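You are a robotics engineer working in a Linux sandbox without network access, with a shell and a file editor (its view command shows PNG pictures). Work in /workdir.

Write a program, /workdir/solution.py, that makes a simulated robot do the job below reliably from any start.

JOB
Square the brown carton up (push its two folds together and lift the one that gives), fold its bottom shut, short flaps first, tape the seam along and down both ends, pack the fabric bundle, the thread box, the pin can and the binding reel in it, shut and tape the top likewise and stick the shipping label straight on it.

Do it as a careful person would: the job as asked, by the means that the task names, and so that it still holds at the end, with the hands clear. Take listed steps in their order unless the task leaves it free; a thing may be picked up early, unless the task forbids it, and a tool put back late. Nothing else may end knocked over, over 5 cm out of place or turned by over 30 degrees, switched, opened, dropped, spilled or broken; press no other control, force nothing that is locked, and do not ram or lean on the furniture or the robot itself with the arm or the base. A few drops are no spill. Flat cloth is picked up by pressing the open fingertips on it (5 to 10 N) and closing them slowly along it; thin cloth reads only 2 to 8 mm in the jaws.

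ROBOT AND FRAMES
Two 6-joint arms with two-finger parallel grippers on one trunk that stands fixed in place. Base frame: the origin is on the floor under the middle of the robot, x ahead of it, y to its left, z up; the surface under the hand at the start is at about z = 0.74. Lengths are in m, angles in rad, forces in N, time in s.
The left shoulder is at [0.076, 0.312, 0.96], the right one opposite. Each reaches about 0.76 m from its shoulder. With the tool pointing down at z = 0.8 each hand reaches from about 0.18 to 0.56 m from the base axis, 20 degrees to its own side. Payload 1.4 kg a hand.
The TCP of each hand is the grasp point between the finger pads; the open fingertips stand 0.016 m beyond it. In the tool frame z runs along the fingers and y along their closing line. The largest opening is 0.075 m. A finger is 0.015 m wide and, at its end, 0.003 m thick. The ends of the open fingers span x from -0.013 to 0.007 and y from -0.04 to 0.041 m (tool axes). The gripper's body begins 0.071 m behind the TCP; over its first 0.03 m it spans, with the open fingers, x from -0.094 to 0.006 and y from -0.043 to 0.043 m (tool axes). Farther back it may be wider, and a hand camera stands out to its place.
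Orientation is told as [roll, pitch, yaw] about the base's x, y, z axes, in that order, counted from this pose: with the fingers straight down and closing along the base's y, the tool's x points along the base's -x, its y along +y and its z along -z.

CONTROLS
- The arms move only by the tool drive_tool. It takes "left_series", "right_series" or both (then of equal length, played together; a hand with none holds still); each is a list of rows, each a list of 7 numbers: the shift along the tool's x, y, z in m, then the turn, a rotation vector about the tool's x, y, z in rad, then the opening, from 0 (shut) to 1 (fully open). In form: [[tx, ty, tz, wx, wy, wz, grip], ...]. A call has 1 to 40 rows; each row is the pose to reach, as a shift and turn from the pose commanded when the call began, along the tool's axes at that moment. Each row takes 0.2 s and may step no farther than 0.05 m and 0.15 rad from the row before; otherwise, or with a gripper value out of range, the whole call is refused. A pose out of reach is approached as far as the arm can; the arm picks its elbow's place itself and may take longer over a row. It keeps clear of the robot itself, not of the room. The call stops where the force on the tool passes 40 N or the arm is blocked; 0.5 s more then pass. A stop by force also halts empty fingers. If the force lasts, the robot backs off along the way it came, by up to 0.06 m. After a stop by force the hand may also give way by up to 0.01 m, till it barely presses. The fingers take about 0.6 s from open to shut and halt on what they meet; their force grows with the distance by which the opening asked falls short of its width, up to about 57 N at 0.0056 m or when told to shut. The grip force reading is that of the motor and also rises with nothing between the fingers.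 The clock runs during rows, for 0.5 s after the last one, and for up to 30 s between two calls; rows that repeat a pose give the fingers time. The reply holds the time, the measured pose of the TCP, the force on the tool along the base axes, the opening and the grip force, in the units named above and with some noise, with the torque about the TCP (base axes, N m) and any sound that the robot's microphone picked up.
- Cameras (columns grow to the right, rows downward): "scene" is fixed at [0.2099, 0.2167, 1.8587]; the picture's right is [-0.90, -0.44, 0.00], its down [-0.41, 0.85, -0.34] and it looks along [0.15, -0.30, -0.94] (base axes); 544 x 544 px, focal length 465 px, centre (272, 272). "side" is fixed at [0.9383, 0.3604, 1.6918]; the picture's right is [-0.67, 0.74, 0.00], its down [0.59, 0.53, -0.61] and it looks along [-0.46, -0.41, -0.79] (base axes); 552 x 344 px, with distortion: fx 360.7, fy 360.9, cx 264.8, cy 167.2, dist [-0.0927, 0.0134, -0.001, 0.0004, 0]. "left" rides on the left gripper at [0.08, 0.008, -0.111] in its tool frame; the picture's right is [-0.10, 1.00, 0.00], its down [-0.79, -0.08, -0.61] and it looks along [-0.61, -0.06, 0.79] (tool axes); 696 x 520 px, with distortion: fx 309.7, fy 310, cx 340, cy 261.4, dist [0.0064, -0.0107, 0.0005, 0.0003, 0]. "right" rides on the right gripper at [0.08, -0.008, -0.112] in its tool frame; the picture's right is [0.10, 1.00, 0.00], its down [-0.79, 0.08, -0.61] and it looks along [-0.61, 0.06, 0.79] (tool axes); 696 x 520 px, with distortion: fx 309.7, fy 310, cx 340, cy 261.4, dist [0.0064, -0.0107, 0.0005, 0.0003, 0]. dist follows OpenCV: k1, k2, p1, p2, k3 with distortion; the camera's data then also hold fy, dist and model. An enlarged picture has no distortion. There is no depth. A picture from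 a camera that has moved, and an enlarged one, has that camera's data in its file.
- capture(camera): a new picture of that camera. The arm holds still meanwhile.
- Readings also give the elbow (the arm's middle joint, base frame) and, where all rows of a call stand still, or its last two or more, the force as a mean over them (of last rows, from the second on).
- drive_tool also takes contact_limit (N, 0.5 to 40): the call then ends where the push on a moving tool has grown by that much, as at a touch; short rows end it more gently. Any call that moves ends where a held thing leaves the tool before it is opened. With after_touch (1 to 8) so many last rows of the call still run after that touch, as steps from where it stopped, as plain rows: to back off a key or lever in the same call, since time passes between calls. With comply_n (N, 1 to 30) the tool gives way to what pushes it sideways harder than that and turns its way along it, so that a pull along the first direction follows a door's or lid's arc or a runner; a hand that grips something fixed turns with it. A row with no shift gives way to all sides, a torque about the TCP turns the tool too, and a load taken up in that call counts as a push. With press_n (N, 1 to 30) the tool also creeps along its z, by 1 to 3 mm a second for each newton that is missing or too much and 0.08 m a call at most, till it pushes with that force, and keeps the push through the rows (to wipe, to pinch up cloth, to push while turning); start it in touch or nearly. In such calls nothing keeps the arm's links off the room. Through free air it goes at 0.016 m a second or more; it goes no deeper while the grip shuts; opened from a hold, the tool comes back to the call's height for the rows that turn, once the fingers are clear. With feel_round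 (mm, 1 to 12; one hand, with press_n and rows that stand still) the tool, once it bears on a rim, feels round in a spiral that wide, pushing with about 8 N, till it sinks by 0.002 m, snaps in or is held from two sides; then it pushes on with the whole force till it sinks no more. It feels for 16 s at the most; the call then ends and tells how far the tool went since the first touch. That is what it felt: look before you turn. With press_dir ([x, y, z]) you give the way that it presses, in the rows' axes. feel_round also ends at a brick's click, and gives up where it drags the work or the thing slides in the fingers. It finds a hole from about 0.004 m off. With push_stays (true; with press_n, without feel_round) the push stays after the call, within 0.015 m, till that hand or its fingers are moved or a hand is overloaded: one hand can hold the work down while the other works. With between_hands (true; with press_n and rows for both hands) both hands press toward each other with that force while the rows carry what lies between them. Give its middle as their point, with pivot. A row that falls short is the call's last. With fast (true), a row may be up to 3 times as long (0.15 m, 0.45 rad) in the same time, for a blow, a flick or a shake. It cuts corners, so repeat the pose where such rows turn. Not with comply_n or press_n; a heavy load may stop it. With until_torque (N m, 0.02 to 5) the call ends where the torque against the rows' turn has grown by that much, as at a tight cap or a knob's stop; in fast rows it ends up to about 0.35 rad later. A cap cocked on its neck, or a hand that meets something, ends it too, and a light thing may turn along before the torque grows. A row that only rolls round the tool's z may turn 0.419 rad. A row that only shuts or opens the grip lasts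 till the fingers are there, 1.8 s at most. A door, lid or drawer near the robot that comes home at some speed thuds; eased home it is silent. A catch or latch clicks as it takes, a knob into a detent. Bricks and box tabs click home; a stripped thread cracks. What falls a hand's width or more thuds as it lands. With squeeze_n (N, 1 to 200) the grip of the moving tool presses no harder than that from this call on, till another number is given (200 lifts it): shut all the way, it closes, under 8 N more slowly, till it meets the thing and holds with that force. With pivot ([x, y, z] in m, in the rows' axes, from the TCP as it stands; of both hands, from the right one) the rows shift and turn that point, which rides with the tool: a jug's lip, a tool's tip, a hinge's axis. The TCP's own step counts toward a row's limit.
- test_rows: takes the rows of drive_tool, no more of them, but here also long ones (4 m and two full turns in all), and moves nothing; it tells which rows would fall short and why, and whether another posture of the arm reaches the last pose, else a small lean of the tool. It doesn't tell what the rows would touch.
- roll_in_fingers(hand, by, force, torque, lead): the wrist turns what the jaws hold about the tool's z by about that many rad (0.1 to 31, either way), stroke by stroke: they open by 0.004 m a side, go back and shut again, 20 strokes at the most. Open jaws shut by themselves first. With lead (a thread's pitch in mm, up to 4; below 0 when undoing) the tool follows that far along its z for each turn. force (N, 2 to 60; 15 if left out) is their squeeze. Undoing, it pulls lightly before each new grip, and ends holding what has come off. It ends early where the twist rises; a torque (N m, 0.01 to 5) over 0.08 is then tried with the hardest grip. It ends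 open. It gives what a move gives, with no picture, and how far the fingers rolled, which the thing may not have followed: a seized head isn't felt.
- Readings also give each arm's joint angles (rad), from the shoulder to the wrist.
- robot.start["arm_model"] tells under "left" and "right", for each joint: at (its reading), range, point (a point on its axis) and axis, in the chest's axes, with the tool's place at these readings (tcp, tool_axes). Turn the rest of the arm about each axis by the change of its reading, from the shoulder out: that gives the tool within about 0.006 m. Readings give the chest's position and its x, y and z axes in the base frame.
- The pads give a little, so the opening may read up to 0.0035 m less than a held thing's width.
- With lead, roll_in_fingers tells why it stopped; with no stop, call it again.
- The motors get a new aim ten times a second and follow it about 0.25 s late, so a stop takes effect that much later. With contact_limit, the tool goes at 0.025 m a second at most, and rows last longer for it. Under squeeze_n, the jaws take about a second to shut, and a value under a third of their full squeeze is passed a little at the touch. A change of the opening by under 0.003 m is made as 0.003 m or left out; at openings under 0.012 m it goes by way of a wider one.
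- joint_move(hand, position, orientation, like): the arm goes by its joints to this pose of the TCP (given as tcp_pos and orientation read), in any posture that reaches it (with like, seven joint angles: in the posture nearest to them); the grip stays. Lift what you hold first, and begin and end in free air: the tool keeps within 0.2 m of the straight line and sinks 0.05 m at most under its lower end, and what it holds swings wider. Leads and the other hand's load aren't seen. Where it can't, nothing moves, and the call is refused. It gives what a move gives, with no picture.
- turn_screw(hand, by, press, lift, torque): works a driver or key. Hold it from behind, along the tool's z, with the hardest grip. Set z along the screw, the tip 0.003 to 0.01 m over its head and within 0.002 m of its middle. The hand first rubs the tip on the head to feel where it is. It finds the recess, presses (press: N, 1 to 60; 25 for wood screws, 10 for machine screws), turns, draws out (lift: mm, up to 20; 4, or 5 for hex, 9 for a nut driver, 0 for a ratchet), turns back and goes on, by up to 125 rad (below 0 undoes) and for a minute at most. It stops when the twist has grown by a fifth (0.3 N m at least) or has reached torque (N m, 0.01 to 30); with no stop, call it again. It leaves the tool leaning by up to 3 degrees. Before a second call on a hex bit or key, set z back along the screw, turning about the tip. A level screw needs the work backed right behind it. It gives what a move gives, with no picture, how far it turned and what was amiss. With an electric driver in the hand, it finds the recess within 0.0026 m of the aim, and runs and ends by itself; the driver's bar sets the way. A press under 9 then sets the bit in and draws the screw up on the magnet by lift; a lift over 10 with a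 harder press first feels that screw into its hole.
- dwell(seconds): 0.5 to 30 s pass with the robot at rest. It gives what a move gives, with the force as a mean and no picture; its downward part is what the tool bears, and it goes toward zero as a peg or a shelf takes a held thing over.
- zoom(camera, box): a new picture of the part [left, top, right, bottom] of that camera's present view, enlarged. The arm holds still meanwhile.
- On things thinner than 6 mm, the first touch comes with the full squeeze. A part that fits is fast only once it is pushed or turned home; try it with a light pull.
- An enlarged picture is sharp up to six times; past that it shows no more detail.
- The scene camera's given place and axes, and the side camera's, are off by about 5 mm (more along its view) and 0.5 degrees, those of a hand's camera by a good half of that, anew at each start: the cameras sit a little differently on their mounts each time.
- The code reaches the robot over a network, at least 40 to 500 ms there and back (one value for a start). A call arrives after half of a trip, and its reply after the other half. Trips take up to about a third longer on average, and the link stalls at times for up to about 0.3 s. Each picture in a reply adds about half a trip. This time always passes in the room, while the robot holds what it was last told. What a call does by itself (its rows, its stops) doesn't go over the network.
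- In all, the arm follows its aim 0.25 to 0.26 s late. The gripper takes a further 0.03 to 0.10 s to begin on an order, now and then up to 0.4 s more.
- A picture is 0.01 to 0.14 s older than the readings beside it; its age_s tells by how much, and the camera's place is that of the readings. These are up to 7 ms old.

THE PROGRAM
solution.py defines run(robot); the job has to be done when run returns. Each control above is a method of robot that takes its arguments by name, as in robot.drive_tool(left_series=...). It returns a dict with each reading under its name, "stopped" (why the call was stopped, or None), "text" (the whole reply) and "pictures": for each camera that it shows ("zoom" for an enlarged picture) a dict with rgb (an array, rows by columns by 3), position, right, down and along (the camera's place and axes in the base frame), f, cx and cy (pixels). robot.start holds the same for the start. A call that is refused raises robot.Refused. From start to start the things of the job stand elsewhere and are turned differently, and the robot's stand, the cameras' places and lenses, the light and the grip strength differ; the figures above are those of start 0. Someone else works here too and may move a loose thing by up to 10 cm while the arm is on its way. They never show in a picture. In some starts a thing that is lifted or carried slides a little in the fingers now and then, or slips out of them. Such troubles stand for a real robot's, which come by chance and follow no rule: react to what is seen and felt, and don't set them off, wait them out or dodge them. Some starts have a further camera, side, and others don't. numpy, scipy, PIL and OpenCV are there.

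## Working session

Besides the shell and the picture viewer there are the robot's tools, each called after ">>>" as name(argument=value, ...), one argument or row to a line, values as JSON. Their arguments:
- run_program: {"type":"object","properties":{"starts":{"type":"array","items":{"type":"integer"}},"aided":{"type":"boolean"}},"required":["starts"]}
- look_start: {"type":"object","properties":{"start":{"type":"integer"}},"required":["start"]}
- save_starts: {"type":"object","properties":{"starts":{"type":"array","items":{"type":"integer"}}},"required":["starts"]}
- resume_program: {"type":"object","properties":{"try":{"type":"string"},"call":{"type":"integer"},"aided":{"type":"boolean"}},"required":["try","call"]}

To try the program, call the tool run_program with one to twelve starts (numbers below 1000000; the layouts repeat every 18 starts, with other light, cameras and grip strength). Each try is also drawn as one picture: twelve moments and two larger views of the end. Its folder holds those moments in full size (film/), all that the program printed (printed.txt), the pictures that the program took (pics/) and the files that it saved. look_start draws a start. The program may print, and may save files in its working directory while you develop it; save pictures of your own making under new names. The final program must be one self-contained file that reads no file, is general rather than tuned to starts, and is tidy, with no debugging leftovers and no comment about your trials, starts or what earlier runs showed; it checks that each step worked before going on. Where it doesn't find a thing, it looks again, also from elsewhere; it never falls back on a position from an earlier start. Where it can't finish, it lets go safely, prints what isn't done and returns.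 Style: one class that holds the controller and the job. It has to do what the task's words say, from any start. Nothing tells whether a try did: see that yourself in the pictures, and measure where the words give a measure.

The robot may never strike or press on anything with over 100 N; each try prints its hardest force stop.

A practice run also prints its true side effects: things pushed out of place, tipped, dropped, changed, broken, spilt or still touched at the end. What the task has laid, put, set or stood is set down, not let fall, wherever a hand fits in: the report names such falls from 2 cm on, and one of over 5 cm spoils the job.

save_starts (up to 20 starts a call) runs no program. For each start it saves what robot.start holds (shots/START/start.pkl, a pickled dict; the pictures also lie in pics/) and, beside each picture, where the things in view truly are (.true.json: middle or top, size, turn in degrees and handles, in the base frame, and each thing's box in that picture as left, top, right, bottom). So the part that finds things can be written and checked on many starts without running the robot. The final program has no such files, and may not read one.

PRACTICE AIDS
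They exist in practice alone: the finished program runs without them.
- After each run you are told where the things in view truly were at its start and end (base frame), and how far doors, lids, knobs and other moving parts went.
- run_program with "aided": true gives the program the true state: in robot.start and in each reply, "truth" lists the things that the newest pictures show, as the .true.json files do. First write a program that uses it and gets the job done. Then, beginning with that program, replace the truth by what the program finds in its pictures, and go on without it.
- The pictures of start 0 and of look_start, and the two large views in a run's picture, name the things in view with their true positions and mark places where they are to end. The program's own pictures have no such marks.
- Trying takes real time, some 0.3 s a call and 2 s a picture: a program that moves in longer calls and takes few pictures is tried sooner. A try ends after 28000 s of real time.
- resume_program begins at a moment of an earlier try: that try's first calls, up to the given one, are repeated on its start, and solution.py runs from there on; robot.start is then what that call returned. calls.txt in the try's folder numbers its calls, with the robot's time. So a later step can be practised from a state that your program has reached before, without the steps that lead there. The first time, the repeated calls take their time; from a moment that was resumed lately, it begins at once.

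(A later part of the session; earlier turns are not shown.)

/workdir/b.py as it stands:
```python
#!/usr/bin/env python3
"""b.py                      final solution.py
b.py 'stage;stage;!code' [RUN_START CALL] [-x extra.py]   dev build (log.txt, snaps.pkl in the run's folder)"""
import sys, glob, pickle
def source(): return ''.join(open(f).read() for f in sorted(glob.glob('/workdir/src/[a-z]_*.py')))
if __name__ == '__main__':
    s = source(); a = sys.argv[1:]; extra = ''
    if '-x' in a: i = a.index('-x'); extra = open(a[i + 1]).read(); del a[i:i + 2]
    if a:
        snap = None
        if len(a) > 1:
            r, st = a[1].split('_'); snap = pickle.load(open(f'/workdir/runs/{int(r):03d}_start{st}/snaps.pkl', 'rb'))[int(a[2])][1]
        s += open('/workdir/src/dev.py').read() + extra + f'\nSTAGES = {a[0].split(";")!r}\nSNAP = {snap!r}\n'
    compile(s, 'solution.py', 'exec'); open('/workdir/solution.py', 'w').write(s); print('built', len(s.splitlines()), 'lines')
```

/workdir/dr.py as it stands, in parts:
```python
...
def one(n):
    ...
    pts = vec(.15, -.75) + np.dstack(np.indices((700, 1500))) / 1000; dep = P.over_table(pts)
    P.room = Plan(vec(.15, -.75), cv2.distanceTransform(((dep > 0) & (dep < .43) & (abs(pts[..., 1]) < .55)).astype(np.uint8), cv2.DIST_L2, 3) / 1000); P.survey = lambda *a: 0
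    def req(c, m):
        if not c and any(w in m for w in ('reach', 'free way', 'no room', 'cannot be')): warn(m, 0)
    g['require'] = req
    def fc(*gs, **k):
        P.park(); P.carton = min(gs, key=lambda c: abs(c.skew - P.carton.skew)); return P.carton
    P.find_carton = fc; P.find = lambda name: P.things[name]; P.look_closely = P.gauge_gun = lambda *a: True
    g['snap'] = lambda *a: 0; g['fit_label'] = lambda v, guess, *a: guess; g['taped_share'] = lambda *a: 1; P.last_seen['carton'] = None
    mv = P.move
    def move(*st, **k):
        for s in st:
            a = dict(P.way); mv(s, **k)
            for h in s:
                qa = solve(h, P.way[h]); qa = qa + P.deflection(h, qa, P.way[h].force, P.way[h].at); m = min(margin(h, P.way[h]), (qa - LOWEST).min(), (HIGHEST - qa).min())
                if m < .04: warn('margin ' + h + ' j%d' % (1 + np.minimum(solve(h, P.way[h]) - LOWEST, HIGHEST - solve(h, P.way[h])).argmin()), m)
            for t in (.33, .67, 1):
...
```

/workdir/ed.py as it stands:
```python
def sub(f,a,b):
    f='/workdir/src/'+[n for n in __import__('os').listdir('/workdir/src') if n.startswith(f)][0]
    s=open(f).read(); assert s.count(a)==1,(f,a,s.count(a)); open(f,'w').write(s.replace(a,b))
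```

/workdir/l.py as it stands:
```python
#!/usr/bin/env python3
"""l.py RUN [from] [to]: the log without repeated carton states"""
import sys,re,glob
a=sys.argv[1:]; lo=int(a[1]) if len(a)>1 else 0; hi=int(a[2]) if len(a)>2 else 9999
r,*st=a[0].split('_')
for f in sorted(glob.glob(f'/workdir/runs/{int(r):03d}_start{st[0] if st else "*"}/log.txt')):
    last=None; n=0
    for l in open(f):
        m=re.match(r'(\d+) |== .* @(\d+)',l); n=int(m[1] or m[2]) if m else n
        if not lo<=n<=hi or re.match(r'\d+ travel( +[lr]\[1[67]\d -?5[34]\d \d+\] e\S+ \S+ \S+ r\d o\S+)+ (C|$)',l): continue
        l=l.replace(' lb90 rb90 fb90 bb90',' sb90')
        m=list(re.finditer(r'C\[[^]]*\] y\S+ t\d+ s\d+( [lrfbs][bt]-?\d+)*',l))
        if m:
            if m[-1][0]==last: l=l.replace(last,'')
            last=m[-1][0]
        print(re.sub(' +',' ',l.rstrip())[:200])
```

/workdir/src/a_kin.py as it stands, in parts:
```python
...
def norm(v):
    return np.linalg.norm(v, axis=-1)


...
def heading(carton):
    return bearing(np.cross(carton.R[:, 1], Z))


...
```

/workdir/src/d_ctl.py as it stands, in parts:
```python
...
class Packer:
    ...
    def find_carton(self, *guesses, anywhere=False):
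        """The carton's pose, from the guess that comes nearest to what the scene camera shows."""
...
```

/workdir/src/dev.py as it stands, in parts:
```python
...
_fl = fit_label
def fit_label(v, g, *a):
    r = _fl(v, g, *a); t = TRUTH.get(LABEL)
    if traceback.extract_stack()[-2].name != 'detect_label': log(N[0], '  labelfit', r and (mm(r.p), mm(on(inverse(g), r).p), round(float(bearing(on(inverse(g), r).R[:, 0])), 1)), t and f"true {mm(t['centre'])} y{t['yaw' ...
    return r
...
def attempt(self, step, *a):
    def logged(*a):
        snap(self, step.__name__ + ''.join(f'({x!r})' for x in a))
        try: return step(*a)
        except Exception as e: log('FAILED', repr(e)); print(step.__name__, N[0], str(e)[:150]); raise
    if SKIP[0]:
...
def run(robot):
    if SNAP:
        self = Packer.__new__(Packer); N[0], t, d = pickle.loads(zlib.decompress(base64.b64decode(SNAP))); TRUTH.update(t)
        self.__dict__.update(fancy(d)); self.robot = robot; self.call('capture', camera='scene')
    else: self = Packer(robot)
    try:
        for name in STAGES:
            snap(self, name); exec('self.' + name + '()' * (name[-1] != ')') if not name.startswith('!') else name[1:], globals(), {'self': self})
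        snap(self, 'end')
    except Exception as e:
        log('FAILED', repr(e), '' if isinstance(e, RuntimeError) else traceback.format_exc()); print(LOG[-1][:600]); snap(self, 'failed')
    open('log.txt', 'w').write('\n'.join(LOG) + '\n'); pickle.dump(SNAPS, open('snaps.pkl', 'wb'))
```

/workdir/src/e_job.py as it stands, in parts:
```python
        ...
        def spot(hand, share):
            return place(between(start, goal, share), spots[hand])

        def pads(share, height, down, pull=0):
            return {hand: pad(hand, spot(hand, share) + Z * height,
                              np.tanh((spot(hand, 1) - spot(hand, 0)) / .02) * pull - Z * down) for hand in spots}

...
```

>>> run_program(
  starts=[21,24,13,14,16,17],
  aided=true,
)

```text
start 21: the program ran to its end; ended at 1122 s after 394 calls; force stops 0; side effects: none; picture: runs/082_start21/film.png
truly, at the start (base frame, m): brown carton middle [0.545, -0.106, 0.742], turned -126.0 degrees; fabric bundle middle [0.432, 0.191, 0.756], turned -159.0 degrees; brown carton inside top [0.514, -0.084, 0.821], turned -126.0 degrees; thread box middle [0.42, 0.054, 0.755], turned -120.0 degrees; pin can middle [0.344, -0.315, 0.753], turned -68.0 degrees; binding reel middle [0.292, -0.455, 0.757], turned 132.0 degrees; shipping label middle [0.659, 0.099, 0.815], turned -133.0 degrees; brown carton back bottom flap middle [0.386, -0.183, 0.751], turned to 0.0 degrees (shut 90.0, open 0.0); brown carton back wall middle [0.453, -0.232, 0.751], turned to 178.0 degrees (shut 90.0, open 0.0); brown carton front bottom flap middle [0.477, -0.057, 0.742], turned to 0.0 degrees (shut 90.0, open 0.0); brown carton left bottom flap middle [0.494, -0.04, 0.748], turned to 0.0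 degrees (shut 90.0, open 0.0); brown carton back top flap middle [0.52, -0.281, 0.751], turned to 0.0 degrees (shut 90.0, open 0.0); brown carton left wall middle [0.558, -0.087, 0.748], turned to 2.0 degrees (shut 90.0, open 0.0); brown carton front top flap middle [0.612, -0.155, 0.742], turned to 0.0 degrees (shut 90.0, open 0.0); brown carton left top flap middle [0.623, -0.133, 0.748], turned to 0.0 degrees (shut 90.0, open 0.0)
truly, at the end (base frame, m): brown carton middle [0.53, -0.03, 0.785], turned -66.0 degrees; fabric bundle middle [0.479, -0.015, 0.763], turned 115.0 degrees; brown carton inside top [0.458, -0.063, 0.748], turned -66.0 degrees; thread box middle [0.423, -0.038, 0.762], turned 114.0 degrees; pin can middle [0.518, -0.107, 0.76], turned 170.0 degrees; binding reel middle [0.459, -0.119, 0.764], turned -172.0 degrees; shipping label middle [0.659, 0.099, 0.815], turned -133.0 degrees; label feeder middle [0.678, 0.081, 0.777], turned -133.0 degrees; brown carton left wall middle [0.415, 0.031, 0.785], turned to 89.4 degrees (shut 90.0, open 0.0); brown carton left top flap middle [0.432, -0.005, 0.825], turned to 89.9 degrees (shut 90.0, open 0.0); brown carton front top flap middle [0.494, -0.046, 0.829], turned to 90.2 degrees (shut 90.0, open 0.0); brown carton left bottom flap middle [0.432, -0.005, 0.745], turned to 89.7 degrees (shut 90.0, open 0.0); brown carton front bottom flap middle [0.494, -0.046, 0.742], turned to 90.0 degrees (shut 90.0, open 0.0); red tape gun middle [0.336, -0.558, 0.769], turned -130.0 degrees; brown carton back top flap middle [0.422, -0.081, 0.829], turned to 90.2 degrees (shut 90.0, open 0.0); brown carton right top flap middle [0.484, -0.121, 0.825], turned to 89.9 degrees (shut 90.0, open 0.0)
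truly, parts that move: brown carton back bottom flap turns from 90 (shut) to 0 (open) degrees: 0 at the start, -7.4 to 90.3 on the way, 90 at the end; brown carton back wall turns from 90 (shut) to 0 (open) degrees: 178 at the start, 45 to 178 on the way, 90.6 at the end; brown carton front bottom flap turns from 90 (shut) to 0 (open) degrees: 0 at the start, -6 to 90.3 on the way, 90 at the end; brown carton left bottom flap turns from 90 (shut) to 0 (open) degrees: 0 at the start, -0.5 to 143.6 on the way, 89.7 at the end; brown carton back top flap turns from 90 (shut) to 0 (open) degrees: 0 at the start, -7.6 to 90.3 on the way, 90.2 at the end; brown carton left wall turns from 90 (shut) to 0 (open) degrees: 2 at the start, 2 to 135 on the way, 89.4 at the end; brown carton front top flap turns from 90 (shut) to 0 (open) degrees: 0 at the start, -14.9 to 90.3 on the way, 90.2 at the end; brown carton left top flap turns from 90 (shut) to 0 (open) degrees: 0 at the start, -1.1 to 122.4 on the way, 89.9 at the end
lay_label 380 the carton does not slide into place
lay_label 394 fit_label() got an unexpected keyword argument 'height_spread'
FAILED TypeError("fit_label() got an unexpected keyword argument 'height_spread'") Traceback (most recent call last):
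  File "solution.py", line 1914, in run
    snap(self, name); exec('self.' + name + '()' * (name[-1] != ')') if not name.startswith('!') else name[1:], globals(), {'self': self})
                      ~~~~^^^^^^^^^^^^^^^^^^^^^^^^^^^^^^^^^^^^^^^^^^^^^^^^^^^^^^^^^^^^^^^^^^^^^^^^^^^^^^^^^^^^^^^^^^^^^^^^^^^^^^^^^^^^^^^^
  File "<string>", line 1, in <module>
  File "solution.py", line 1905, in job
    try: self.work()
         ~~~~~~~~~^^
  File "solution.py", line 1797, in work

start 24: the program ran to its end; ended at 873 s after 363 calls; force stops 0; side effects: none; picture: runs/082_start24/film.png
truly, at the start (base frame, m): brown carton middle [0.504, 0.149, 0.742], turned -85.0 degrees; fabric bundle middle [0.358, 0.318, 0.756], turned -87.0 degrees; brown carton inside top [0.467, 0.146, 0.821], turned -85.0 degrees; thread box middle [0.486, 0.345, 0.755], turned -91.0 degrees; pin can middle [0.461, -0.345, 0.753], turned -111.0 degrees; binding reel middle [0.399, -0.196, 0.757], turned -11.0 degrees; shipping label middle [0.576, 0.357, 0.815], turned -85.0 degrees; brown carton back bottom flap middle [0.434, -0.013, 0.751], turned to 0.0 degrees (shut 90.0, open 0.0); brown carton right bottom flap middle [0.44, -0.037, 0.744], turned to -0.0 degrees (shut 90.0, open 0.0); brown carton left bottom flap middle [0.423, 0.166, 0.748], turned to 0.0 degrees (shut 90.0, open 0.0); brown carton front bottom flap middle [0.421, 0.142, 0.742], turned to 0.0 degrees (shut 90.0, open 0.0); brown carton back wall middle [0.517, -0.007, 0.751], turned to 178.0 degrees (shut 90.0, open 0.0); brown carton left wall middle [0.503, 0.172, 0.748], turned to 2.0 degrees (shut 90.0, open 0.0); brown carton left top flap middle [0.582, 0.178, 0.748], turned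 to 0.0 degrees (shut 90.0, open 0.0); brown carton back top flap middle [0.6, 0.0, 0.751], turned to 0.0 degrees (shut 90.0, open 0.0); brown carton front top flap middle [0.588, 0.155, 0.742], turned to 0.0 degrees (shut 90.0, open 0.0)
truly, at the end (base frame, m): brown carton middle [0.531, 0.012, 0.785], turned -66.0 degrees; fabric bundle middle [0.476, 0.026, 0.763], turned 115.0 degrees; brown carton inside top [0.459, -0.021, 0.748], turned -66.0 degrees; thread box middle [0.42, 0.005, 0.762], turned 114.0 degrees; binding reel middle [0.459, -0.072, 0.764], turned 102.0 degrees; shipping label middle [0.576, 0.357, 0.815], turned -85.0 degrees; label feeder middle [0.602, 0.359, 0.777], turned -85.0 degrees; brown carton left wall middle [0.416, 0.072, 0.785], turned to 89.5 degrees (shut 90.0, open 0.0); brown carton left top flap middle [0.433, 0.036, 0.825], turned to 90.0 degrees (shut 90.0, open 0.0); brown carton left bottom flap middle [0.433, 0.036, 0.745], turned to 89.7 degrees (shut 90.0, open 0.0); brown carton front top flap middle [0.495, -0.005, 0.829], turned to 90.3 degrees (shut 90.0, open 0.0); brown carton front bottom flap middle [0.495, -0.005, 0.742], turned to 90.0 degrees (shut 90.0, open 0.0); brown carton back top flap middle [0.423, -0.039, 0.829], turned to 90.2 degrees (shut 90.0, open 0.0); brown carton back bottom flap middle [0.423, -0.039, 0.742], turned to 90.0 degrees (shut 90.0, open 0.0); brown carton back wall middle [0.386, -0.055, 0.785], turned to 90.5 degrees (shut 90.0, open 0.0); brown carton right top flap middle [0.485, -0.08, 0.825], turned to 90.0 degrees (shut 90.0, open 0.0)
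truly, parts that move: brown carton back bottom flap turns from 90 (shut) to 0 (open) degrees: 0 at the start, -7.7 to 90.3 on the way, 90 at the end; brown carton right bottom flap turns from 90 (shut) to 0 (open) degrees: -0 at the start, -0.1 to 141 on the way, 89.8 at the end; brown carton left bottom flap turns from 90 (shut) to 0 (open) degrees: 0 at the start, 0 to 148.4 on the way, 89.7 at the end; brown carton front bottom flap turns from 90 (shut) to 0 (open) degrees: 0 at the start, -4.5 to 90.3 on the way, 90 at the end; brown carton back wall turns from 90 (shut) to 0 (open) degrees: 178 at the start, 45 to 178 on the way, 90.5 at the end; brown carton left wall turns from 90 (shut) to 0 (open) degrees: 2 at the start, 2 to 135 on the way, 89.5 at the end; brown carton left top flap turns from 90 (shut) to 0 (open) degrees: 0 at the start, -1.3 to 123.6 on the way, 90 at the end; brown carton back top flap turns from 90 (shut) to 0 (open) degrees: 0 at the start, -5.2 to 90.3 on the way, 90.2 at the end
lay_label 363 fit_label() got an unexpected keyword argument 'height_spread'
FAILED TypeError("fit_label() got an unexpected keyword argument 'height_spread'") Traceback (most recent call last):
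  File "solution.py", line 1914, in run
    snap(self, name); exec('self.' + name + '()' * (name[-1] != ')') if not name.startswith('!') else name[1:], globals(), {'self': self})
                      ~~~~^^^^^^^^^^^^^^^^^^^^^^^^^^^^^^^^^^^^^^^^^^^^^^^^^^^^^^^^^^^^^^^^^^^^^^^^^^^^^^^^^^^^^^^^^^^^^^^^^^^^^^^^^^^^^^^^
  File "<string>", line 1, in <module>
  File "solution.py", line 1905, in job
    try: self.work()
         ~~~~~~~~~^^
  File "solution.py", line 1797, in work

start 13: the program ran to its end; ended at 845 s after 355 calls; force stops 0; side effects: none; picture: runs/082_start13/film.png
truly, at the start (base frame, m): brown carton middle [0.491, -0.038, 0.742], turned -88.0 degrees; fabric bundle middle [0.422, 0.315, 0.756], turned -84.0 degrees; brown carton inside top [0.454, -0.039, 0.821], turned -88.0 degrees; thread box middle [0.502, 0.276, 0.755], turned -89.0 degrees; pin can middle [0.34, -0.222, 0.753], turned -51.0 degrees; binding reel middle [0.329, -0.363, 0.757], turned 93.0 degrees; shipping label middle [0.608, 0.281, 0.815], turned -102.0 degrees; brown carton back bottom flap middle [0.414, -0.197, 0.751], turned to 0.0 degrees (shut 90.0, open 0.0); brown carton right bottom flap middle [0.419, -0.22, 0.744], turned to -0.0 degrees (shut 90.0, open 0.0); brown carton front bottom flap middle [0.408, -0.041, 0.742], turned to 0.0 degrees (shut 90.0, open 0.0); brown carton left bottom flap middle [0.411, -0.017, 0.748], turned to 0.0 degrees (shut 90.0, open 0.0); brown carton back wall middle [0.498, -0.193, 0.751], turned to 178.0 degrees (shut 90.0, open 0.0); brown carton right wall middle [0.499, -0.217, 0.744], turned to 2.0 degrees (shut 90.0, open 0.0); brown carton left wall middle [0.49, -0.014, 0.748], turned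 to 2.0 degrees (shut 90.0, open 0.0); brown carton back top flap middle [0.581, -0.19, 0.751], turned to 0.0 degrees (shut 90.0, open 0.0); brown carton right top flap middle [0.578, -0.214, 0.744], turned to -0.0 degrees (shut 90.0, open 0.0)
truly, at the end (base frame, m): brown carton middle [0.537, 0.01, 0.785], turned -66.0 degrees; brown carton inside top [0.464, -0.023, 0.748], turned -66.0 degrees; thread box middle [0.43, 0.005, 0.762], turned 114.0 degrees; pin can middle [0.525, -0.062, 0.76], turned -59.0 degrees; binding reel middle [0.464, -0.072, 0.764], turned -156.0 degrees; shipping label middle [0.608, 0.281, 0.815], turned -102.0 degrees; label feeder middle [0.633, 0.275, 0.777], turned -102.0 degrees; brown carton left wall middle [0.421, 0.071, 0.785], turned to 89.6 degrees (shut 90.0, open 0.0); brown carton left top flap middle [0.438, 0.035, 0.825], turned to 90.0 degrees (shut 90.0, open 0.0); brown carton left bottom flap middle [0.438, 0.035, 0.745], turned to 89.7 degrees (shut 90.0, open 0.0); brown carton front top flap middle [0.5, -0.006, 0.829], turned to 90.3 degrees (shut 90.0, open 0.0); red tape gun middle [0.408, -0.492, 0.769], turned -99.0 degrees; brown carton front bottom flap middle [0.5, -0.006, 0.742], turned to 90.0 degrees (shut 90.0, open 0.0); brown carton back top flap middle [0.427, -0.04, 0.829], turned to 90.2 degrees (shut 90.0, open 0.0); brown carton back bottom flap middle [0.427, -0.04, 0.742], turned to 90.0 degrees (shut 90.0, open 0.0); brown carton back wall middle [0.391, -0.056, 0.785], turned to 90.4 degrees (shut 90.0, open 0.0)
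truly, parts that move: brown carton back bottom flap turns from 90 (shut) to 0 (open) degrees: 0 at the start, -7.1 to 90.3 on the way, 90 at the end; brown carton right bottom flap turns from 90 (shut) to 0 (open) degrees: -0 at the start, -0 to 146.7 on the way, 89.7 at the end; brown carton front bottom flap turns from 90 (shut) to 0 (open) degrees: 0 at the start, -6.8 to 90.3 on the way, 90 at the end; brown carton left bottom flap turns from 90 (shut) to 0 (open) degrees: 0 at the start, 0 to 145.4 on the way, 89.7 at the end; brown carton back wall turns from 90 (shut) to 0 (open) degrees: 178 at the start, 45 to 178 on the way, 90.4 at the end; brown carton right wall turns from 90 (shut) to 0 (open) degrees: 2 at the start, 2 to 135 on the way, 89.6 at the end; brown carton left wall turns from 90 (shut) to 0 (open) degrees: 2 at the start, 2 to 135 on the way, 89.6 at the end; brown carton back top flap turns from 90 (shut) to 0 (open) degrees: 0 at the start, -5.7 to 90.3 on the way, 90.2 at the end
lay_label 355 fit_label() got an unexpected keyword argument 'height_spread'
FAILED TypeError("fit_label() got an unexpected keyword argument 'height_spread'") Traceback (most recent call last):
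  File "solution.py", line 1914, in run
    snap(self, name); exec('self.' + name + '()' * (name[-1] != ')') if not name.startswith('!') else name[1:], globals(), {'self': self})
                      ~~~~^^^^^^^^^^^^^^^^^^^^^^^^^^^^^^^^^^^^^^^^^^^^^^^^^^^^^^^^^^^^^^^^^^^^^^^^^^^^^^^^^^^^^^^^^^^^^^^^^^^^^^^^^^^^^^^^
  File "<string>", line 1, in <module>
  File "solution.py", line 1905, in job
    try: self.work()
         ~~~~~~~~~^^
  File "solution.py", line 1797, in work

start 14: the program ran to its end; ended at 927 s after 380 calls; force stops 0; side effects: none; picture: runs/082_start14/film.png
truly, at the start (base frame, m): brown carton middle [0.516, 0.067, 0.742], turned -67.0 degrees; fabric bundle middle [0.509, 0.45, 0.756], turned 23.0 degrees; brown carton inside top [0.481, 0.053, 0.821], turned -67.0 degrees; thread box middle [0.574, 0.257, 0.755], turned -94.0 degrees; pin can middle [0.399, -0.131, 0.753], turned 34.0 degrees; binding reel middle [0.38, -0.292, 0.757], turned -103.0 degrees; shipping label middle [0.696, 0.252, 0.815], turned -69.0 degrees; brown carton left bottom flap middle [0.433, 0.059, 0.748], turned to 0.0 degrees (shut 90.0, open 0.0); brown carton front bottom flap middle [0.439, 0.035, 0.742], turned to 0.0 degrees (shut 90.0, open 0.0); brown carton back bottom flap middle [0.499, -0.109, 0.751], turned to 0.0 degrees (shut 90.0, open 0.0); brown carton left wall middle [0.507, 0.089, 0.748], turned to 2.0 degrees (shut 90.0, open 0.0); brown carton right bottom flap middle [0.511, -0.129, 0.744], turned to -0.0 degrees (shut 90.0, open 0.0); brown carton left top flap middle [0.58, 0.12, 0.748], turned to 0.0 degrees (shut 90.0, open 0.0); brown carton back wall middle [0.576, -0.077, 0.751], turned to 178.0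 degrees (shut 90.0, open 0.0); brown carton front top flap middle [0.593, 0.099, 0.742], turned to 0.0 degrees (shut 90.0, open 0.0)
truly, at the end (base frame, m): brown carton middle [0.53, 0.017, 0.785], turned -66.0 degrees; fabric bundle middle [0.481, 0.032, 0.763], turned -66.0 degrees; brown carton inside top [0.457, -0.016, 0.748], turned -66.0 degrees; thread box middle [0.423, 0.005, 0.762], turned 115.0 degrees; pin can middle [0.518, -0.058, 0.76], turned -37.0 degrees; binding reel middle [0.458, -0.066, 0.764], turned 9.0 degrees; shipping label middle [0.696, 0.252, 0.815], turned -69.0 degrees; label feeder middle [0.72, 0.262, 0.777], turned -69.0 degrees; brown carton left wall middle [0.414, 0.077, 0.785], turned to 89.5 degrees (shut 90.0, open 0.0); brown carton front top flap middle [0.494, 0.0, 0.829], turned to 90.3 degrees (shut 90.0, open 0.0); brown carton left top flap middle [0.431, 0.041, 0.825], turned to 90.0 degrees (shut 90.0, open 0.0); brown carton left bottom flap middle [0.431, 0.041, 0.745], turned to 89.7 degrees (shut 90.0, open 0.0); brown carton front bottom flap middle [0.493, 0.0, 0.742], turned to 90.0 degrees (shut 90.0, open 0.0); brown carton back top flap middle [0.421, -0.034, 0.829], turned to 90.2 degrees (shut 90.0, open 0.0); brown carton right top flap middle [0.483, -0.075, 0.825], turned to 90.0 degrees (shut 90.0, open 0.0); brown carton back bottom flap middle [0.421, -0.034, 0.742], turned to 90.0 degrees (shut 90.0, open 0.0)
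truly, parts that move: brown carton left bottom flap turns from 90 (shut) to 0 (open) degrees: 0 at the start, 0 to 146.3 on the way, 89.7 at the end; brown carton front bottom flap turns from 90 (shut) to 0 (open) degrees: 0 at the start, -4.2 to 90.3 on the way, 90 at the end; brown carton back bottom flap turns from 90 (shut) to 0 (open) degrees: 0 at the start, -7.9 to 90.3 on the way, 90 at the end; brown carton left wall turns from 90 (shut) to 0 (open) degrees: 2 at the start, 2 to 135 on the way, 89.5 at the end; brown carton right bottom flap turns from 90 (shut) to 0 (open) degrees: -0 at the start, -0.6 to 145.1 on the way, 89.9 at the end; brown carton left top flap turns from 90 (shut) to 0 (open) degrees: 0 at the start, -1.3 to 123.6 on the way, 90 at the end; brown carton back wall turns from 90 (shut) to 0 (open) degrees: 178 at the start, 45 to 178 on the way, 90.5 at the end; brown carton front top flap turns from 90 (shut) to 0 (open) degrees: 0 at the start, -12.2 to 90.3 on the way, 90.3 at the end
lay_label 380 fit_label() got an unexpected keyword argument 'height_spread'
FAILED TypeError("fit_label() got an unexpected keyword argument 'height_spread'") Traceback (most recent call last):
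  File "solution.py", line 1914, in run
    snap(self, name); exec('self.' + name + '()' * (name[-1] != ')') if not name.startswith('!') else name[1:], globals(), {'self': self})
                      ~~~~^^^^^^^^^^^^^^^^^^^^^^^^^^^^^^^^^^^^^^^^^^^^^^^^^^^^^^^^^^^^^^^^^^^^^^^^^^^^^^^^^^^^^^^^^^^^^^^^^^^^^^^^^^^^^^^^
  File "<string>", line 1, in <module>
  File "solution.py", line 1905, in job
    try: self.work()
         ~~~~~~~~~^^
  File "solution.py", line 1797, in work

start 16: the program ran to its end; ended at 1012 s after 378 calls; force stops 1, the hardest at 40 N; side effects: none; picture: runs/082_start16/film.png
truly, at the start (base frame, m): brown carton middle [0.484, 0.08, 0.742], turned -98.0 degrees; fabric bundle middle [0.419, 0.29, 0.756], turned -94.0 degrees; brown carton inside top [0.447, 0.085, 0.821], turned -98.0 degrees; thread box middle [0.508, 0.275, 0.755], turned -104.0 degrees; pin can middle [0.347, -0.233, 0.753], turned -98.0 degrees; binding reel middle [0.34, -0.339, 0.757], turned -108.0 degrees; shipping label middle [0.599, 0.268, 0.815], turned -98.0 degrees; brown carton left bottom flap middle [0.408, 0.114, 0.748], turned to 0.0 degrees (shut 90.0, open 0.0); brown carton front bottom flap middle [0.401, 0.091, 0.742], turned to 0.0 degrees (shut 90.0, open 0.0); brown carton left wall middle [0.487, 0.103, 0.748], turned to 2.0 degrees (shut 90.0, open 0.0); brown carton back bottom flap middle [0.38, -0.064, 0.751], turned to 0.0 degrees (shut 90.0, open 0.0); brown carton back wall middle [0.462, -0.075, 0.751], turned to 178.0 degrees (shut 90.0, open 0.0); brown carton left top flap middle [0.566, 0.092, 0.748], turned to 0.0 degrees (shut 90.0, open 0.0); brown carton front top flap middle [0.566, 0.068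, 0.742], turned to 0.0 degrees (shut 90.0, open 0.0); label feeder middle [0.624, 0.264, 0.777], turned -98.0 degrees; brown carton back top flap middle [0.545, -0.086, 0.751], turned to 0.0 degrees (shut 90.0, open 0.0)
truly, at the end (base frame, m): brown carton middle [0.526, 0.006, 0.785], turned -66.0 degrees; fabric bundle middle [0.471, 0.02, 0.763], turned 113.0 degrees; brown carton inside top [0.453, -0.027, 0.748], turned -66.0 degrees; thread box middle [0.411, -0.002, 0.762], turned 113.0 degrees; shipping label middle [0.599, 0.268, 0.815], turned -98.0 degrees; label feeder middle [0.624, 0.264, 0.777], turned -98.0 degrees; brown carton left wall middle [0.411, 0.067, 0.785], turned to 89.7 degrees (shut 90.0, open 0.0); brown carton left top flap middle [0.427, 0.031, 0.825], turned to 90.0 degrees (shut 90.0, open 0.0); brown carton left bottom flap middle [0.427, 0.031, 0.745], turned to 89.7 degrees (shut 90.0, open 0.0); brown carton front top flap middle [0.49, -0.011, 0.829], turned to 90.3 degrees (shut 90.0, open 0.0); brown carton front bottom flap middle [0.49, -0.011, 0.742], turned to 90.0 degrees (shut 90.0, open 0.0); red tape gun middle [0.397, -0.454, 0.769], turned -121.0 degrees; brown carton back top flap middle [0.416, -0.044, 0.829], turned to 90.2 degrees (shut 90.0, open 0.0); brown carton back bottom flap middle [0.416, -0.044, 0.742], turned to 90.0 degrees (shut 90.0, open 0.0); brown carton back wall middle [0.38, -0.06, 0.785], turned to 90.3 degrees (shut 90.0, open 0.0); brown carton right top flap middle [0.479, -0.085, 0.825], turned to 90.0 degrees (shut 90.0, open 0.0)
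truly, parts that move: brown carton left bottom flap turns from 90 (shut) to 0 (open) degrees: 0 at the start, 0 to 146.2 on the way, 89.7 at the end; brown carton front bottom flap turns from 90 (shut) to 0 (open) degrees: 0 at the start, -4 to 90.3 on the way, 90 at the end; brown carton left wall turns from 90 (shut) to 0 (open) degrees: 2 at the start, 2 to 135 on the way, 89.7 at the end; brown carton back bottom flap turns from 90 (shut) to 0 (open) degrees: 0 at the start, -7.4 to 90.3 on the way, 90 at the end; brown carton back wall turns from 90 (shut) to 0 (open) degrees: 178 at the start, 45 to 178 on the way, 90.3 at the end; brown carton left top flap turns from 90 (shut) to 0 (open) degrees: 0 at the start, -1.3 to 123.6 on the way, 90 at the end; brown carton front top flap turns from 90 (shut) to 0 (open) degrees: 0 at the start, -13.2 to 90.3 on the way, 90.3 at the end; brown carton back top flap turns from 90 (shut) to 0 (open) degrees: 0 at the start, -6.7 to 90.3 on the way, 90.2 at the end
open_carton 106 a move was stopped in row 3 (left hand): the force on the tool passed its limit at 40 N (the readings are from after the stop); the commanded pose is 
lay_label 378 fit_label() got an unexpected keyword argument 'height_spread'
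FAILED TypeError("fit_label() got an unexpected keyword argument 'height_spread'") Traceback (most recent call last):
  File "solution.py", line 1914, in run
    snap(self, name); exec('self.' + name + '()' * (name[-1] != ')') if not name.startswith('!') else name[1:], globals(), {'self': self})
                      ~~~~^^^^^^^^^^^^^^^^^^^^^^^^^^^^^^^^^^^^^^^^^^^^^^^^^^^^^^^^^^^^^^^^^^^^^^^^^^^^^^^^^^^^^^^^^^^^^^^^^^^^^^^^^^^^^^^^
  File "<string>", line 1, in <module>
  File "solution.py", line 1905, in job
    try: self.work()
         ~~~~~~~~~^^
  File "solution.py", line 1797, in work

start 17: the program ran to its end; ended at 914 s after 368 calls; force stops 0; side effects: none; picture: runs/082_start17/film.png
truly, at the start (base frame, m): brown carton middle [0.473, 0.062, 0.742], turned -107.0 degrees; fabric bundle middle [0.392, 0.315, 0.756], turned -156.0 degrees; brown carton inside top [0.437, 0.073, 0.821], turned -107.0 degrees; thread box middle [0.502, 0.271, 0.755], turned -95.0 degrees; pin can middle [0.314, -0.215, 0.753], turned -69.0 degrees; binding reel middle [0.297, -0.307, 0.757], turned -115.0 degrees; shipping label middle [0.596, 0.237, 0.815], turned -97.0 degrees; brown carton back bottom flap middle [0.347, -0.062, 0.751], turned to 0.0 degrees (shut 90.0, open 0.0); brown carton back wall middle [0.426, -0.087, 0.751], turned to 178.0 degrees (shut 90.0, open 0.0); brown carton left bottom flap middle [0.404, 0.108, 0.748], turned to 0.0 degrees (shut 90.0, open 0.0); brown carton back top flap middle [0.506, -0.111, 0.751], turned to 0.0 degrees (shut 90.0, open 0.0); brown carton front bottom flap middle [0.393, 0.087, 0.742], turned to 0.0 degrees (shut 90.0, open 0.0); brown carton left wall middle [0.48, 0.085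, 0.748], turned to 2.0 degrees (shut 90.0, open 0.0); label feeder middle [0.622, 0.233, 0.777], turned -97.0 degrees; brown carton front top flap middle [0.552, 0.037, 0.742], turned to 0.0 degrees (shut 90.0, open 0.0); brown carton left top flap middle [0.556, 0.061, 0.748], turned to 0.0 degrees (shut 90.0, open 0.0)
truly, at the end (base frame, m): brown carton middle [0.534, -0.012, 0.785], turned -67.0 degrees; fabric bundle middle [0.48, 0.004, 0.763], turned 112.0 degrees; brown carton inside top [0.46, -0.043, 0.748], turned -67.0 degrees; thread box middle [0.424, -0.022, 0.762], turned 111.0 degrees; pin can middle [0.522, -0.081, 0.76], turned -42.0 degrees; binding reel middle [0.462, -0.092, 0.764], turned -4.0 degrees; shipping label middle [0.596, 0.237, 0.815], turned -97.0 degrees; label feeder middle [0.622, 0.233, 0.777], turned -97.0 degrees; brown carton left wall middle [0.42, 0.051, 0.785], turned to 89.7 degrees (shut 90.0, open 0.0); brown carton left top flap middle [0.436, 0.015, 0.825], turned to 90.0 degrees (shut 90.0, open 0.0); brown carton left bottom flap middle [0.436, 0.015, 0.745], turned to 89.7 degrees (shut 90.0, open 0.0); brown carton front top flap middle [0.497, -0.028, 0.829], turned to 90.3 degrees (shut 90.0, open 0.0); red tape gun middle [0.354, -0.457, 0.769], turned -110.0 degrees; brown carton front bottom flap middle [0.497, -0.028, 0.742], turned to 90.0 degrees (shut 90.0, open 0.0); brown carton back top flap middle [0.424, -0.06, 0.829], turned to 90.2 degrees (shut 90.0, open 0.0); brown carton back bottom flap middle [0.424, -0.06, 0.742], turned to 90.0 degrees (shut 90.0, open 0.0)
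truly, parts that move: brown carton back bottom flap turns from 90 (shut) to 0 (open) degrees: 0 at the start, -8.4 to 90.3 on the way, 90 at the end; brown carton back wall turns from 90 (shut) to 0 (open) degrees: 178 at the start, 45 to 178 on the way, 90.3 at the end; brown carton left bottom flap turns from 90 (shut) to 0 (open) degrees: 0 at the start, -0.6 to 145.7 on the way, 89.7 at the end; brown carton back top flap turns from 90 (shut) to 0 (open) degrees: 0 at the start, -6.8 to 90.3 on the way, 90.2 at the end; brown carton front bottom flap turns from 90 (shut) to 0 (open) degrees: 0 at the start, -4.1 to 90.3 on the way, 90 at the end; brown carton left wall turns from 90 (shut) to 0 (open) degrees: 2 at the start, 2 to 135 on the way, 89.7 at the end; brown carton front top flap turns from 90 (shut) to 0 (open) degrees: 0 at the start, -16.1 to 90.3 on the way, 90.3 at the end; brown carton left top flap turns from 90 (shut) to 0 (open) degrees: 0 at the start, -1.4 to 123.6 on the way, 90 at the end
lay_label 368 fit_label() got an unexpected keyword argument 'height_spread'
FAILED TypeError("fit_label() got an unexpected keyword argument 'height_spread'") Traceback (most recent call last):
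  File "solution.py", line 1914, in run
    snap(self, name); exec('self.' + name + '()' * (name[-1] != ')') if not name.startswith('!') else name[1:], globals(), {'self': self})
                      ~~~~^^^^^^^^^^^^^^^^^^^^^^^^^^^^^^^^^^^^^^^^^^^^^^^^^^^^^^^^^^^^^^^^^^^^^^^^^^^^^^^^^^^^^^^^^^^^^^^^^^^^^^^^^^^^^^^^
  File "<string>", line 1, in <module>
  File "solution.py", line 1905, in job
    try: self.work()
         ~~~~~~~~~^^
  File "solution.py", line 1797, in work
```

```bash
cd /workdir && export OMP_NUM_THREADS=1; sed -i 's/def fit_label(v, g, \*a):/def fit_label(v, g, *a, **k):/; s/r = _fl(v, g, \*a);/r = _fl(v, g, *a, **k);/; s/print(LOG\[-1\]\[:600\])/print(LOG[-1][:100])/; s/str(e)\[:150\]/str(e)[:70]/' src/dev.py; sed -i "s/lambda v, guess, \*a: guess/lambda v, guess, *a, **k: guess/" dr.py; ./l.py 82_21 359 394 | grep -v travel | cut -c1-140; ./l.py 82_16 99 107 | cut -c1-170;  grep -c " push " runs/08[012]*/log.txt | tr '\n' ' '
```

```text
360 SEEN C[463 -61 785] y51.4 s90.0 up(90, 90, 90, 90) fit 0.75 true C[468 -62 785] y51 t90 s89 sb90 lt90 rt87 ft90 bt90 0s
360 taped 1.00
== lay_label @360
361 SEEN C[463 -61 785] y51.4 s90.0 up(90, 90, 90, 90) fit 0.75 true 0s
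364 drag l[470 33 829] e[-5 3 -6] r2 o0.0 r[433 -154 832] e[-1 -4 -2] r1 o0.0 C[460 -64 785] y26 t90 s89 sb90 lt90 rt90 ft90 bt90
365 drag l[476 32 865] e[0 1 1] r0 o0.0 r[435 -151 864] e[1 0 0] r0 o0.0 C[460 -63 785] y26 t90 s89 sb90 lt90 rt90 ft90 bt90
367 SEEN C[454 -63 785] y26.6 s90.0 up(90, 90, 90, 90) fit 0.75 true 0s
369 drag l[468 32 829] e[-7 2 -5] r2 o0.0 r[435 -154 832] e[1 -3 -2] r1 o0.0 C[460 -64 785] y26 t90 s89 sb90 lt90 rt90 ft90 bt90
370 drag l[477 31 864] e[2 1 0] r0 o0.0 r[435 -151 865] e[1 0 1] r0 o0.0 C[459 -64 785] y26 t90 s89 sb90 lt90 rt90 ft90 bt90
372 SEEN C[454 -63 785] y26.0 s90.0 up(90, 90, 90, 90) fit 0.75 true 0s
374 drag l[468 32 829] e[-8 1 -5] r2 o0.0 r[435 -155 832] e[1 -4 -2] r1 o0.0 C[460 -63 785] y26 t90 s89 sb90 lt90 rt90 ft90 bt90
375 drag l[477 30 864] e[1 -1 0] r0 o0.0 r[435 -151 864] e[1 0 0] r0 o0.0 C[459 -64 785] y25 t90 s89 sb90 lt90 rt90 ft90 bt90
377 SEEN C[453 -63 785] y25.6 s90.0 up(90, 90, 90, 90) fit 0.75 true 0s
379 drag l[468 33 829] e[-8 3 -5] r2 o0.0 r[434 -154 832] e[-1 -3 -2] r1 o0.0
380 drag l[475 30 864] e[0 -1 -1] r1 o0.0 r[436 -151 865] e[1 -1 0] r0 o0.0 C[458 -64 785] y25 t90 s89 sb90 lt90 rt90 ft90 bt90
FAILED RuntimeError('the carton does not slide into place')
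381 let_go l[475 29 863] e[-1 -1 -1] r0 o15.0 r[437 -152 866] e[1 0 1] r0 o15.0
382 let_go r[399 -164 911] e[-3 1 -1] r0 o15.0
383 let_go l[445 50 909] e[0 1 -2] r0 o15.0
385 SEEN C[453 -63 785] y25.2 s90.0 up(90, 90, 90, 90) fit 0.74 true 0s
== lay_label @385
386 SEEN C[453 -63 785] y25.2 s90.0 up(90, 90, 90, 90) fit 0.74 true 0s
388 drag l[468 32 829] e[-8 2 -5] r2 o0.0 r[433 -154 832] e[-2 -4 -2] r1 o0.0 C[458 -63 785] y25 t90 s89 sb90 lt90 rt90 ft90 bt90
389 drag l[475 32 865] e[0 1 1] r0 o0.0 r[434 -152 865] e[0 -1 1] r0 o0.0 C[458 -64 785] y24 t90 s89 sb90 lt90 rt90 ft90 bt90
391 SEEN C[453 -63 785] y24.8 s90.0 up(90, 90, 90, 90) fit 0.74 true 0s
392 SEEN shipping label [652 99] y-43 true [659 99 815] y-133.0 t0
FAILED TypeError("fit_label() got an unexpected keyword argument 'height_spread'")
FAILED TypeError("fit_label() got an unexpected keyword argument 'height_spread'") Traceback (most recent call last):
 File "solution.py", line 1914, in run
 snap(self, name); exec('self.' + name + '()' * (name[-1] != ')') if not name.startswith('!') else name[1:], globals(), {'self': self})
 ~~~~^^^^^^^^^^^^^^^^^^^^^^^^^^^^^^^^^^^^^^^^^^^^^^^^^^^^^^^^^^^^^^^^^^^^^^^^^^^^^^^^^^^^^^^^^^^^^^^^^^^^^^^^^^^^^^^^
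 File "<string>", line 1, in <module>
 File "solution.py", line 1905, in job
 try: self.work()
 ~~~~~~~~~^^
 File "solution.py", line 1797, in work
 self.attempt(*step)
 ~~~~~~~~~~~~^^^^^^^
 File "solution.py", line 1901, in attempt
 return _att(self, logged, *a)
 File "solution.py", line 1779, in attempt
 return step(*arguments)
 File "solution.py", line 1894, in logged
 try: return step(*a)
 ~~~~^^^^
 File "solution.py", line 1733, in lay_label
 self.take_label()
 ~~~~~~~~~~~~~~~^^
 File "solution.py", line 1719, in take_label
 label = fit_label(self.hand_view('left'), label, height_spread=.02)
TypeError: fit_label() got an unexpected keyword argument 'height_spread'

== failed @394
99 travel l[471 193 778] e[-4 2 -1] r0 o38.1 r[465 -197 781] e[-4 1 1] r0 o0.0 C[468 -6 746] y-1 t0 s2
100 open_carton l[474 192 741] e[-1 1 17] r1 o37.8 r[467 -197 739] e[-2 1 14] r0 o0.0
101 push l[474 171 742] e[0 6 6] r0 o37.8 r[467 -197 739] e[-2 0 -1] r0 o0.0 C[470 -17 746] y-1 t0 s2
102 push l[478 169 743] e[3 4 7] r0 o38.1 r[466 -194 739] e[-3 3 -1] r1 o0.0
103 push l[476 169 762] e[1 5 -4] r1 o38.1 r[467 -193 740] e[-2 4 0] r1 o0.0 C[468 -17 756] y0 t3 s2
104 push l[475 164 791] e[0 5 -6] r0 o38.1 r[467 -191 740] e[-2 6 0] r1 o0.0 C[468 -18 770] y0 t8 s2
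105 push l[475 159 821] e[1 6 -5] r0 o38.1 r[467 -190 740] e[-2 7 0] r1 o0.0 C[468 -20 786] y-1 t13 s2
106 push l[477 155 830] e[3 11 -27] r2 o38.1 r[464 -199 740] e[-5 -2 0] r2 o0.0 C[470 -19 750] y-1 t3 s4 stopped in row 3 (left hand): the force on the tool passed its li
FAILED RuntimeError('a move was stopped in row 3 (left hand): the force on the tool passed its limit at 40 N (the readings are from after the stop); the commanded pose is
107 let_go l[477 150 832] e[0 -6 2] r2 o53.1 r[465 -194 740] e[1 5 1] r2 o15.0 C[471 -6 747] y-1 t0 s2
runs/080_start0/log.txt:6 runs/080_start3/log.txt:0 runs/080_start4/log.txt:6 runs/080_start5/log.txt:5 runs/080_start6/log.txt:6 runs/080_start8/log.txt:5 runs/081_start10/log.txt:6 runs/081_start11/log.txt:5 runs/081_start12/log.txt:5 runs/081_start3/log.txt:5 runs/081_start5/log.txt:5 runs/081_start6/log.txt:11 runs/082_start13/log.txt:6 runs/082_start14/log.txt:6 runs/082_start16/log.txt:11 runs/082_start17/log.txt:6 runs/082_start21/log.txt:5 runs/082_start24/log.txt:6 
```

```bash
cd /workdir && for f in runs/08[12]*/log.txt; do grep " push " $f | tail -1 | cut -c1-130; done; ./l.py 82_16 111 122 | cut -c1-140
```

```text
106 push  l[487 148 871] e[-1 -22 11] r4 o38.5 r[483 -162 740] e[-1 9 0] r1 o0.0 C[494 -9 810] y0 t39 s41  
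113 push  l[476 171 824] e[-2 -7 -3] r2 o37.1 r[478 -164 742] e[-2 8 2] r1 o0.0 C[488 6 786] y1 t23 s25  
118 push  l[483 161 830] e[-2 -8 3] r1 o38.0 r[484 -174 742] e[-3 7 2] r1 o0.0 C[480 -8 790] y1 t26 s28  
121 push  l[444 49 827] e[3 -3 3] r1 o38.0 r[453 -289 742] e[-1 9 2] r2 o0.0 C[456 -124 788] y3 t25 s27  
114 push  l[488 175 828] e[0 -3 0] r1 o38.2 r[475 -164 742] e[-4 8 2] r1 o0.0 C[478 2 788] y-2 t24 s26  
133 push  l[471 152 832] e[-2 -6 4] r1 o37.1 r[468 -186 740] e[0 7 0] r1 o0.7 C[470 -16 794] y0 t26 s31  
108 push  l[475 116 861] e[2 -15 6] r3 o38.4 r[473 -201 742] e[0 9 2] r1 o0.0 C[486 -44 806] y1 t36 s38  
106 push  l[484 138 869] e[0 -16 10] r3 o37.2 r[493 -177 739] e[-2 9 -1] r1 o0.0 C[490 -14 810] y3 t38 s40  
121 push  l[476 154 828] e[0 -1 2] r1 o36.9 r[470 -186 740] e[-2 9 0] r1 o0.3 C[472 -19 790] y0 t25 s28  
108 push  l[456 106 852] e[-3 -8 -4] r1 o38.1 r[457 -219 740] e[0 7 0] r1 o0.0 C[463 -59 802] y1 t33 s35  
117 push  l[442 48 816] e[-2 -2 -8] r1 o38.1 r[454 -291 743] e[-1 9 3] r2 o0.0 C[455 -126 784] y2 t21 s23  
100 push  l[464 131 859] e[-1 -13 2] r1 o38.2 r[459 -190 740] e[-3 8 0] r1 o0.0 C[467 -30 804] y0 t35 s37  
111 anchor l[172 542 986] e[-2 -3 -4] r1 o53.1 C[471 -6 748] y-1 t0 s3
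112 anchor r[172 -541 986] e[-2 4 -4] r2 o15.0
113 SEEN C[474 -3 746] y-0.5 s2.0 up(0, 0, 0, 0) fit 0.79 true 0s
== open_carton @113
114 SEEN C[474 -3 746] y-0.5 s2.0 up(0, 0, 0, 0) fit 0.79 true 0s
115 travel l[476 192 780] e[0 0 1] r0 o36.9 r[477 -192 778] e[4 5 -2] r1 o1.8
116 open_carton l[474 191 741] e[-2 -1 17] r1 o36.9 r[471 -195 738] e[-1 3 13] r0 o1.8
117 push l[478 177 743] e[2 10 6] r1 o36.9 r[471 -193 739] e[-2 2 -1] r0 o1.8 C[472 -11 748] y-1 t0 s3
118 push l[479 175 744] e[3 8 7] r1 o36.9 r[470 -190 739] e[-2 5 -1] r1 o1.2
119 push l[477 174 762] e[1 8 -5] r1 o36.9 r[471 -190 739] e[-2 5 -1] r1 o1.2 C[472 -11 756] y0 t5 s8
120 push l[477 168 793] e[1 6 -3] r1 o36.9 r[471 -188 740] e[-2 7 0] r1 o0.6 C[472 -13 772] y0 t14 s17
121 push l[476 154 828] e[0 -1 2] r1 o36.9 r[470 -186 740] e[-2 9 0] r1 o0.3 C[472 -19 790] y0 t25 s28
122 open_carton l[474 -71 941] e[0 -9 0] r2 o37.2 r[471 -195 742] e[-2 5 2] r1 o1.5 C[469 -138 843] y-2 t104 s105
```

```bash
cd /workdir && export OMP_NUM_THREADS=1 && python3 - <<'E'
from ed import sub
sub('e',"np.tanh((spot(hand, 1) - spot(hand, 0)) / .02) * pull","np.tanh((spot(hand, 1) - spot(hand, 0)) / .01) * pull")
sub('e',"pads(share / 4, 0, 4, 1.5)","pads(share / 4, 0, 4, 2.2)")
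sub('e','''        for _ in range(4):
            self.find_carton(self.carton)
            if norm(self.carton.p - goal.p) < .018 and abs(heading(self.carton) - heading(goal)) < 5:
                return
''','''        for slack in (1, 1, 1.2, 1.5):
            self.find_carton(self.carton)
            if max(norm(self.carton.p - goal.p) / .018, abs(heading(self.carton) - heading(goal)) / 5) < slack:
                return
''')
E
python3 b.py '!job(self)' && Q=-q python3 dr.py '!job(self,"make_room")' 1 2 | cut -c1-400
```

```text
built 1921 lines
1: 1007s end_tape/roll arms 0.018; fetch/pick feeder left 0.005
2: 1076s end_tape/roll arms 0.018
```

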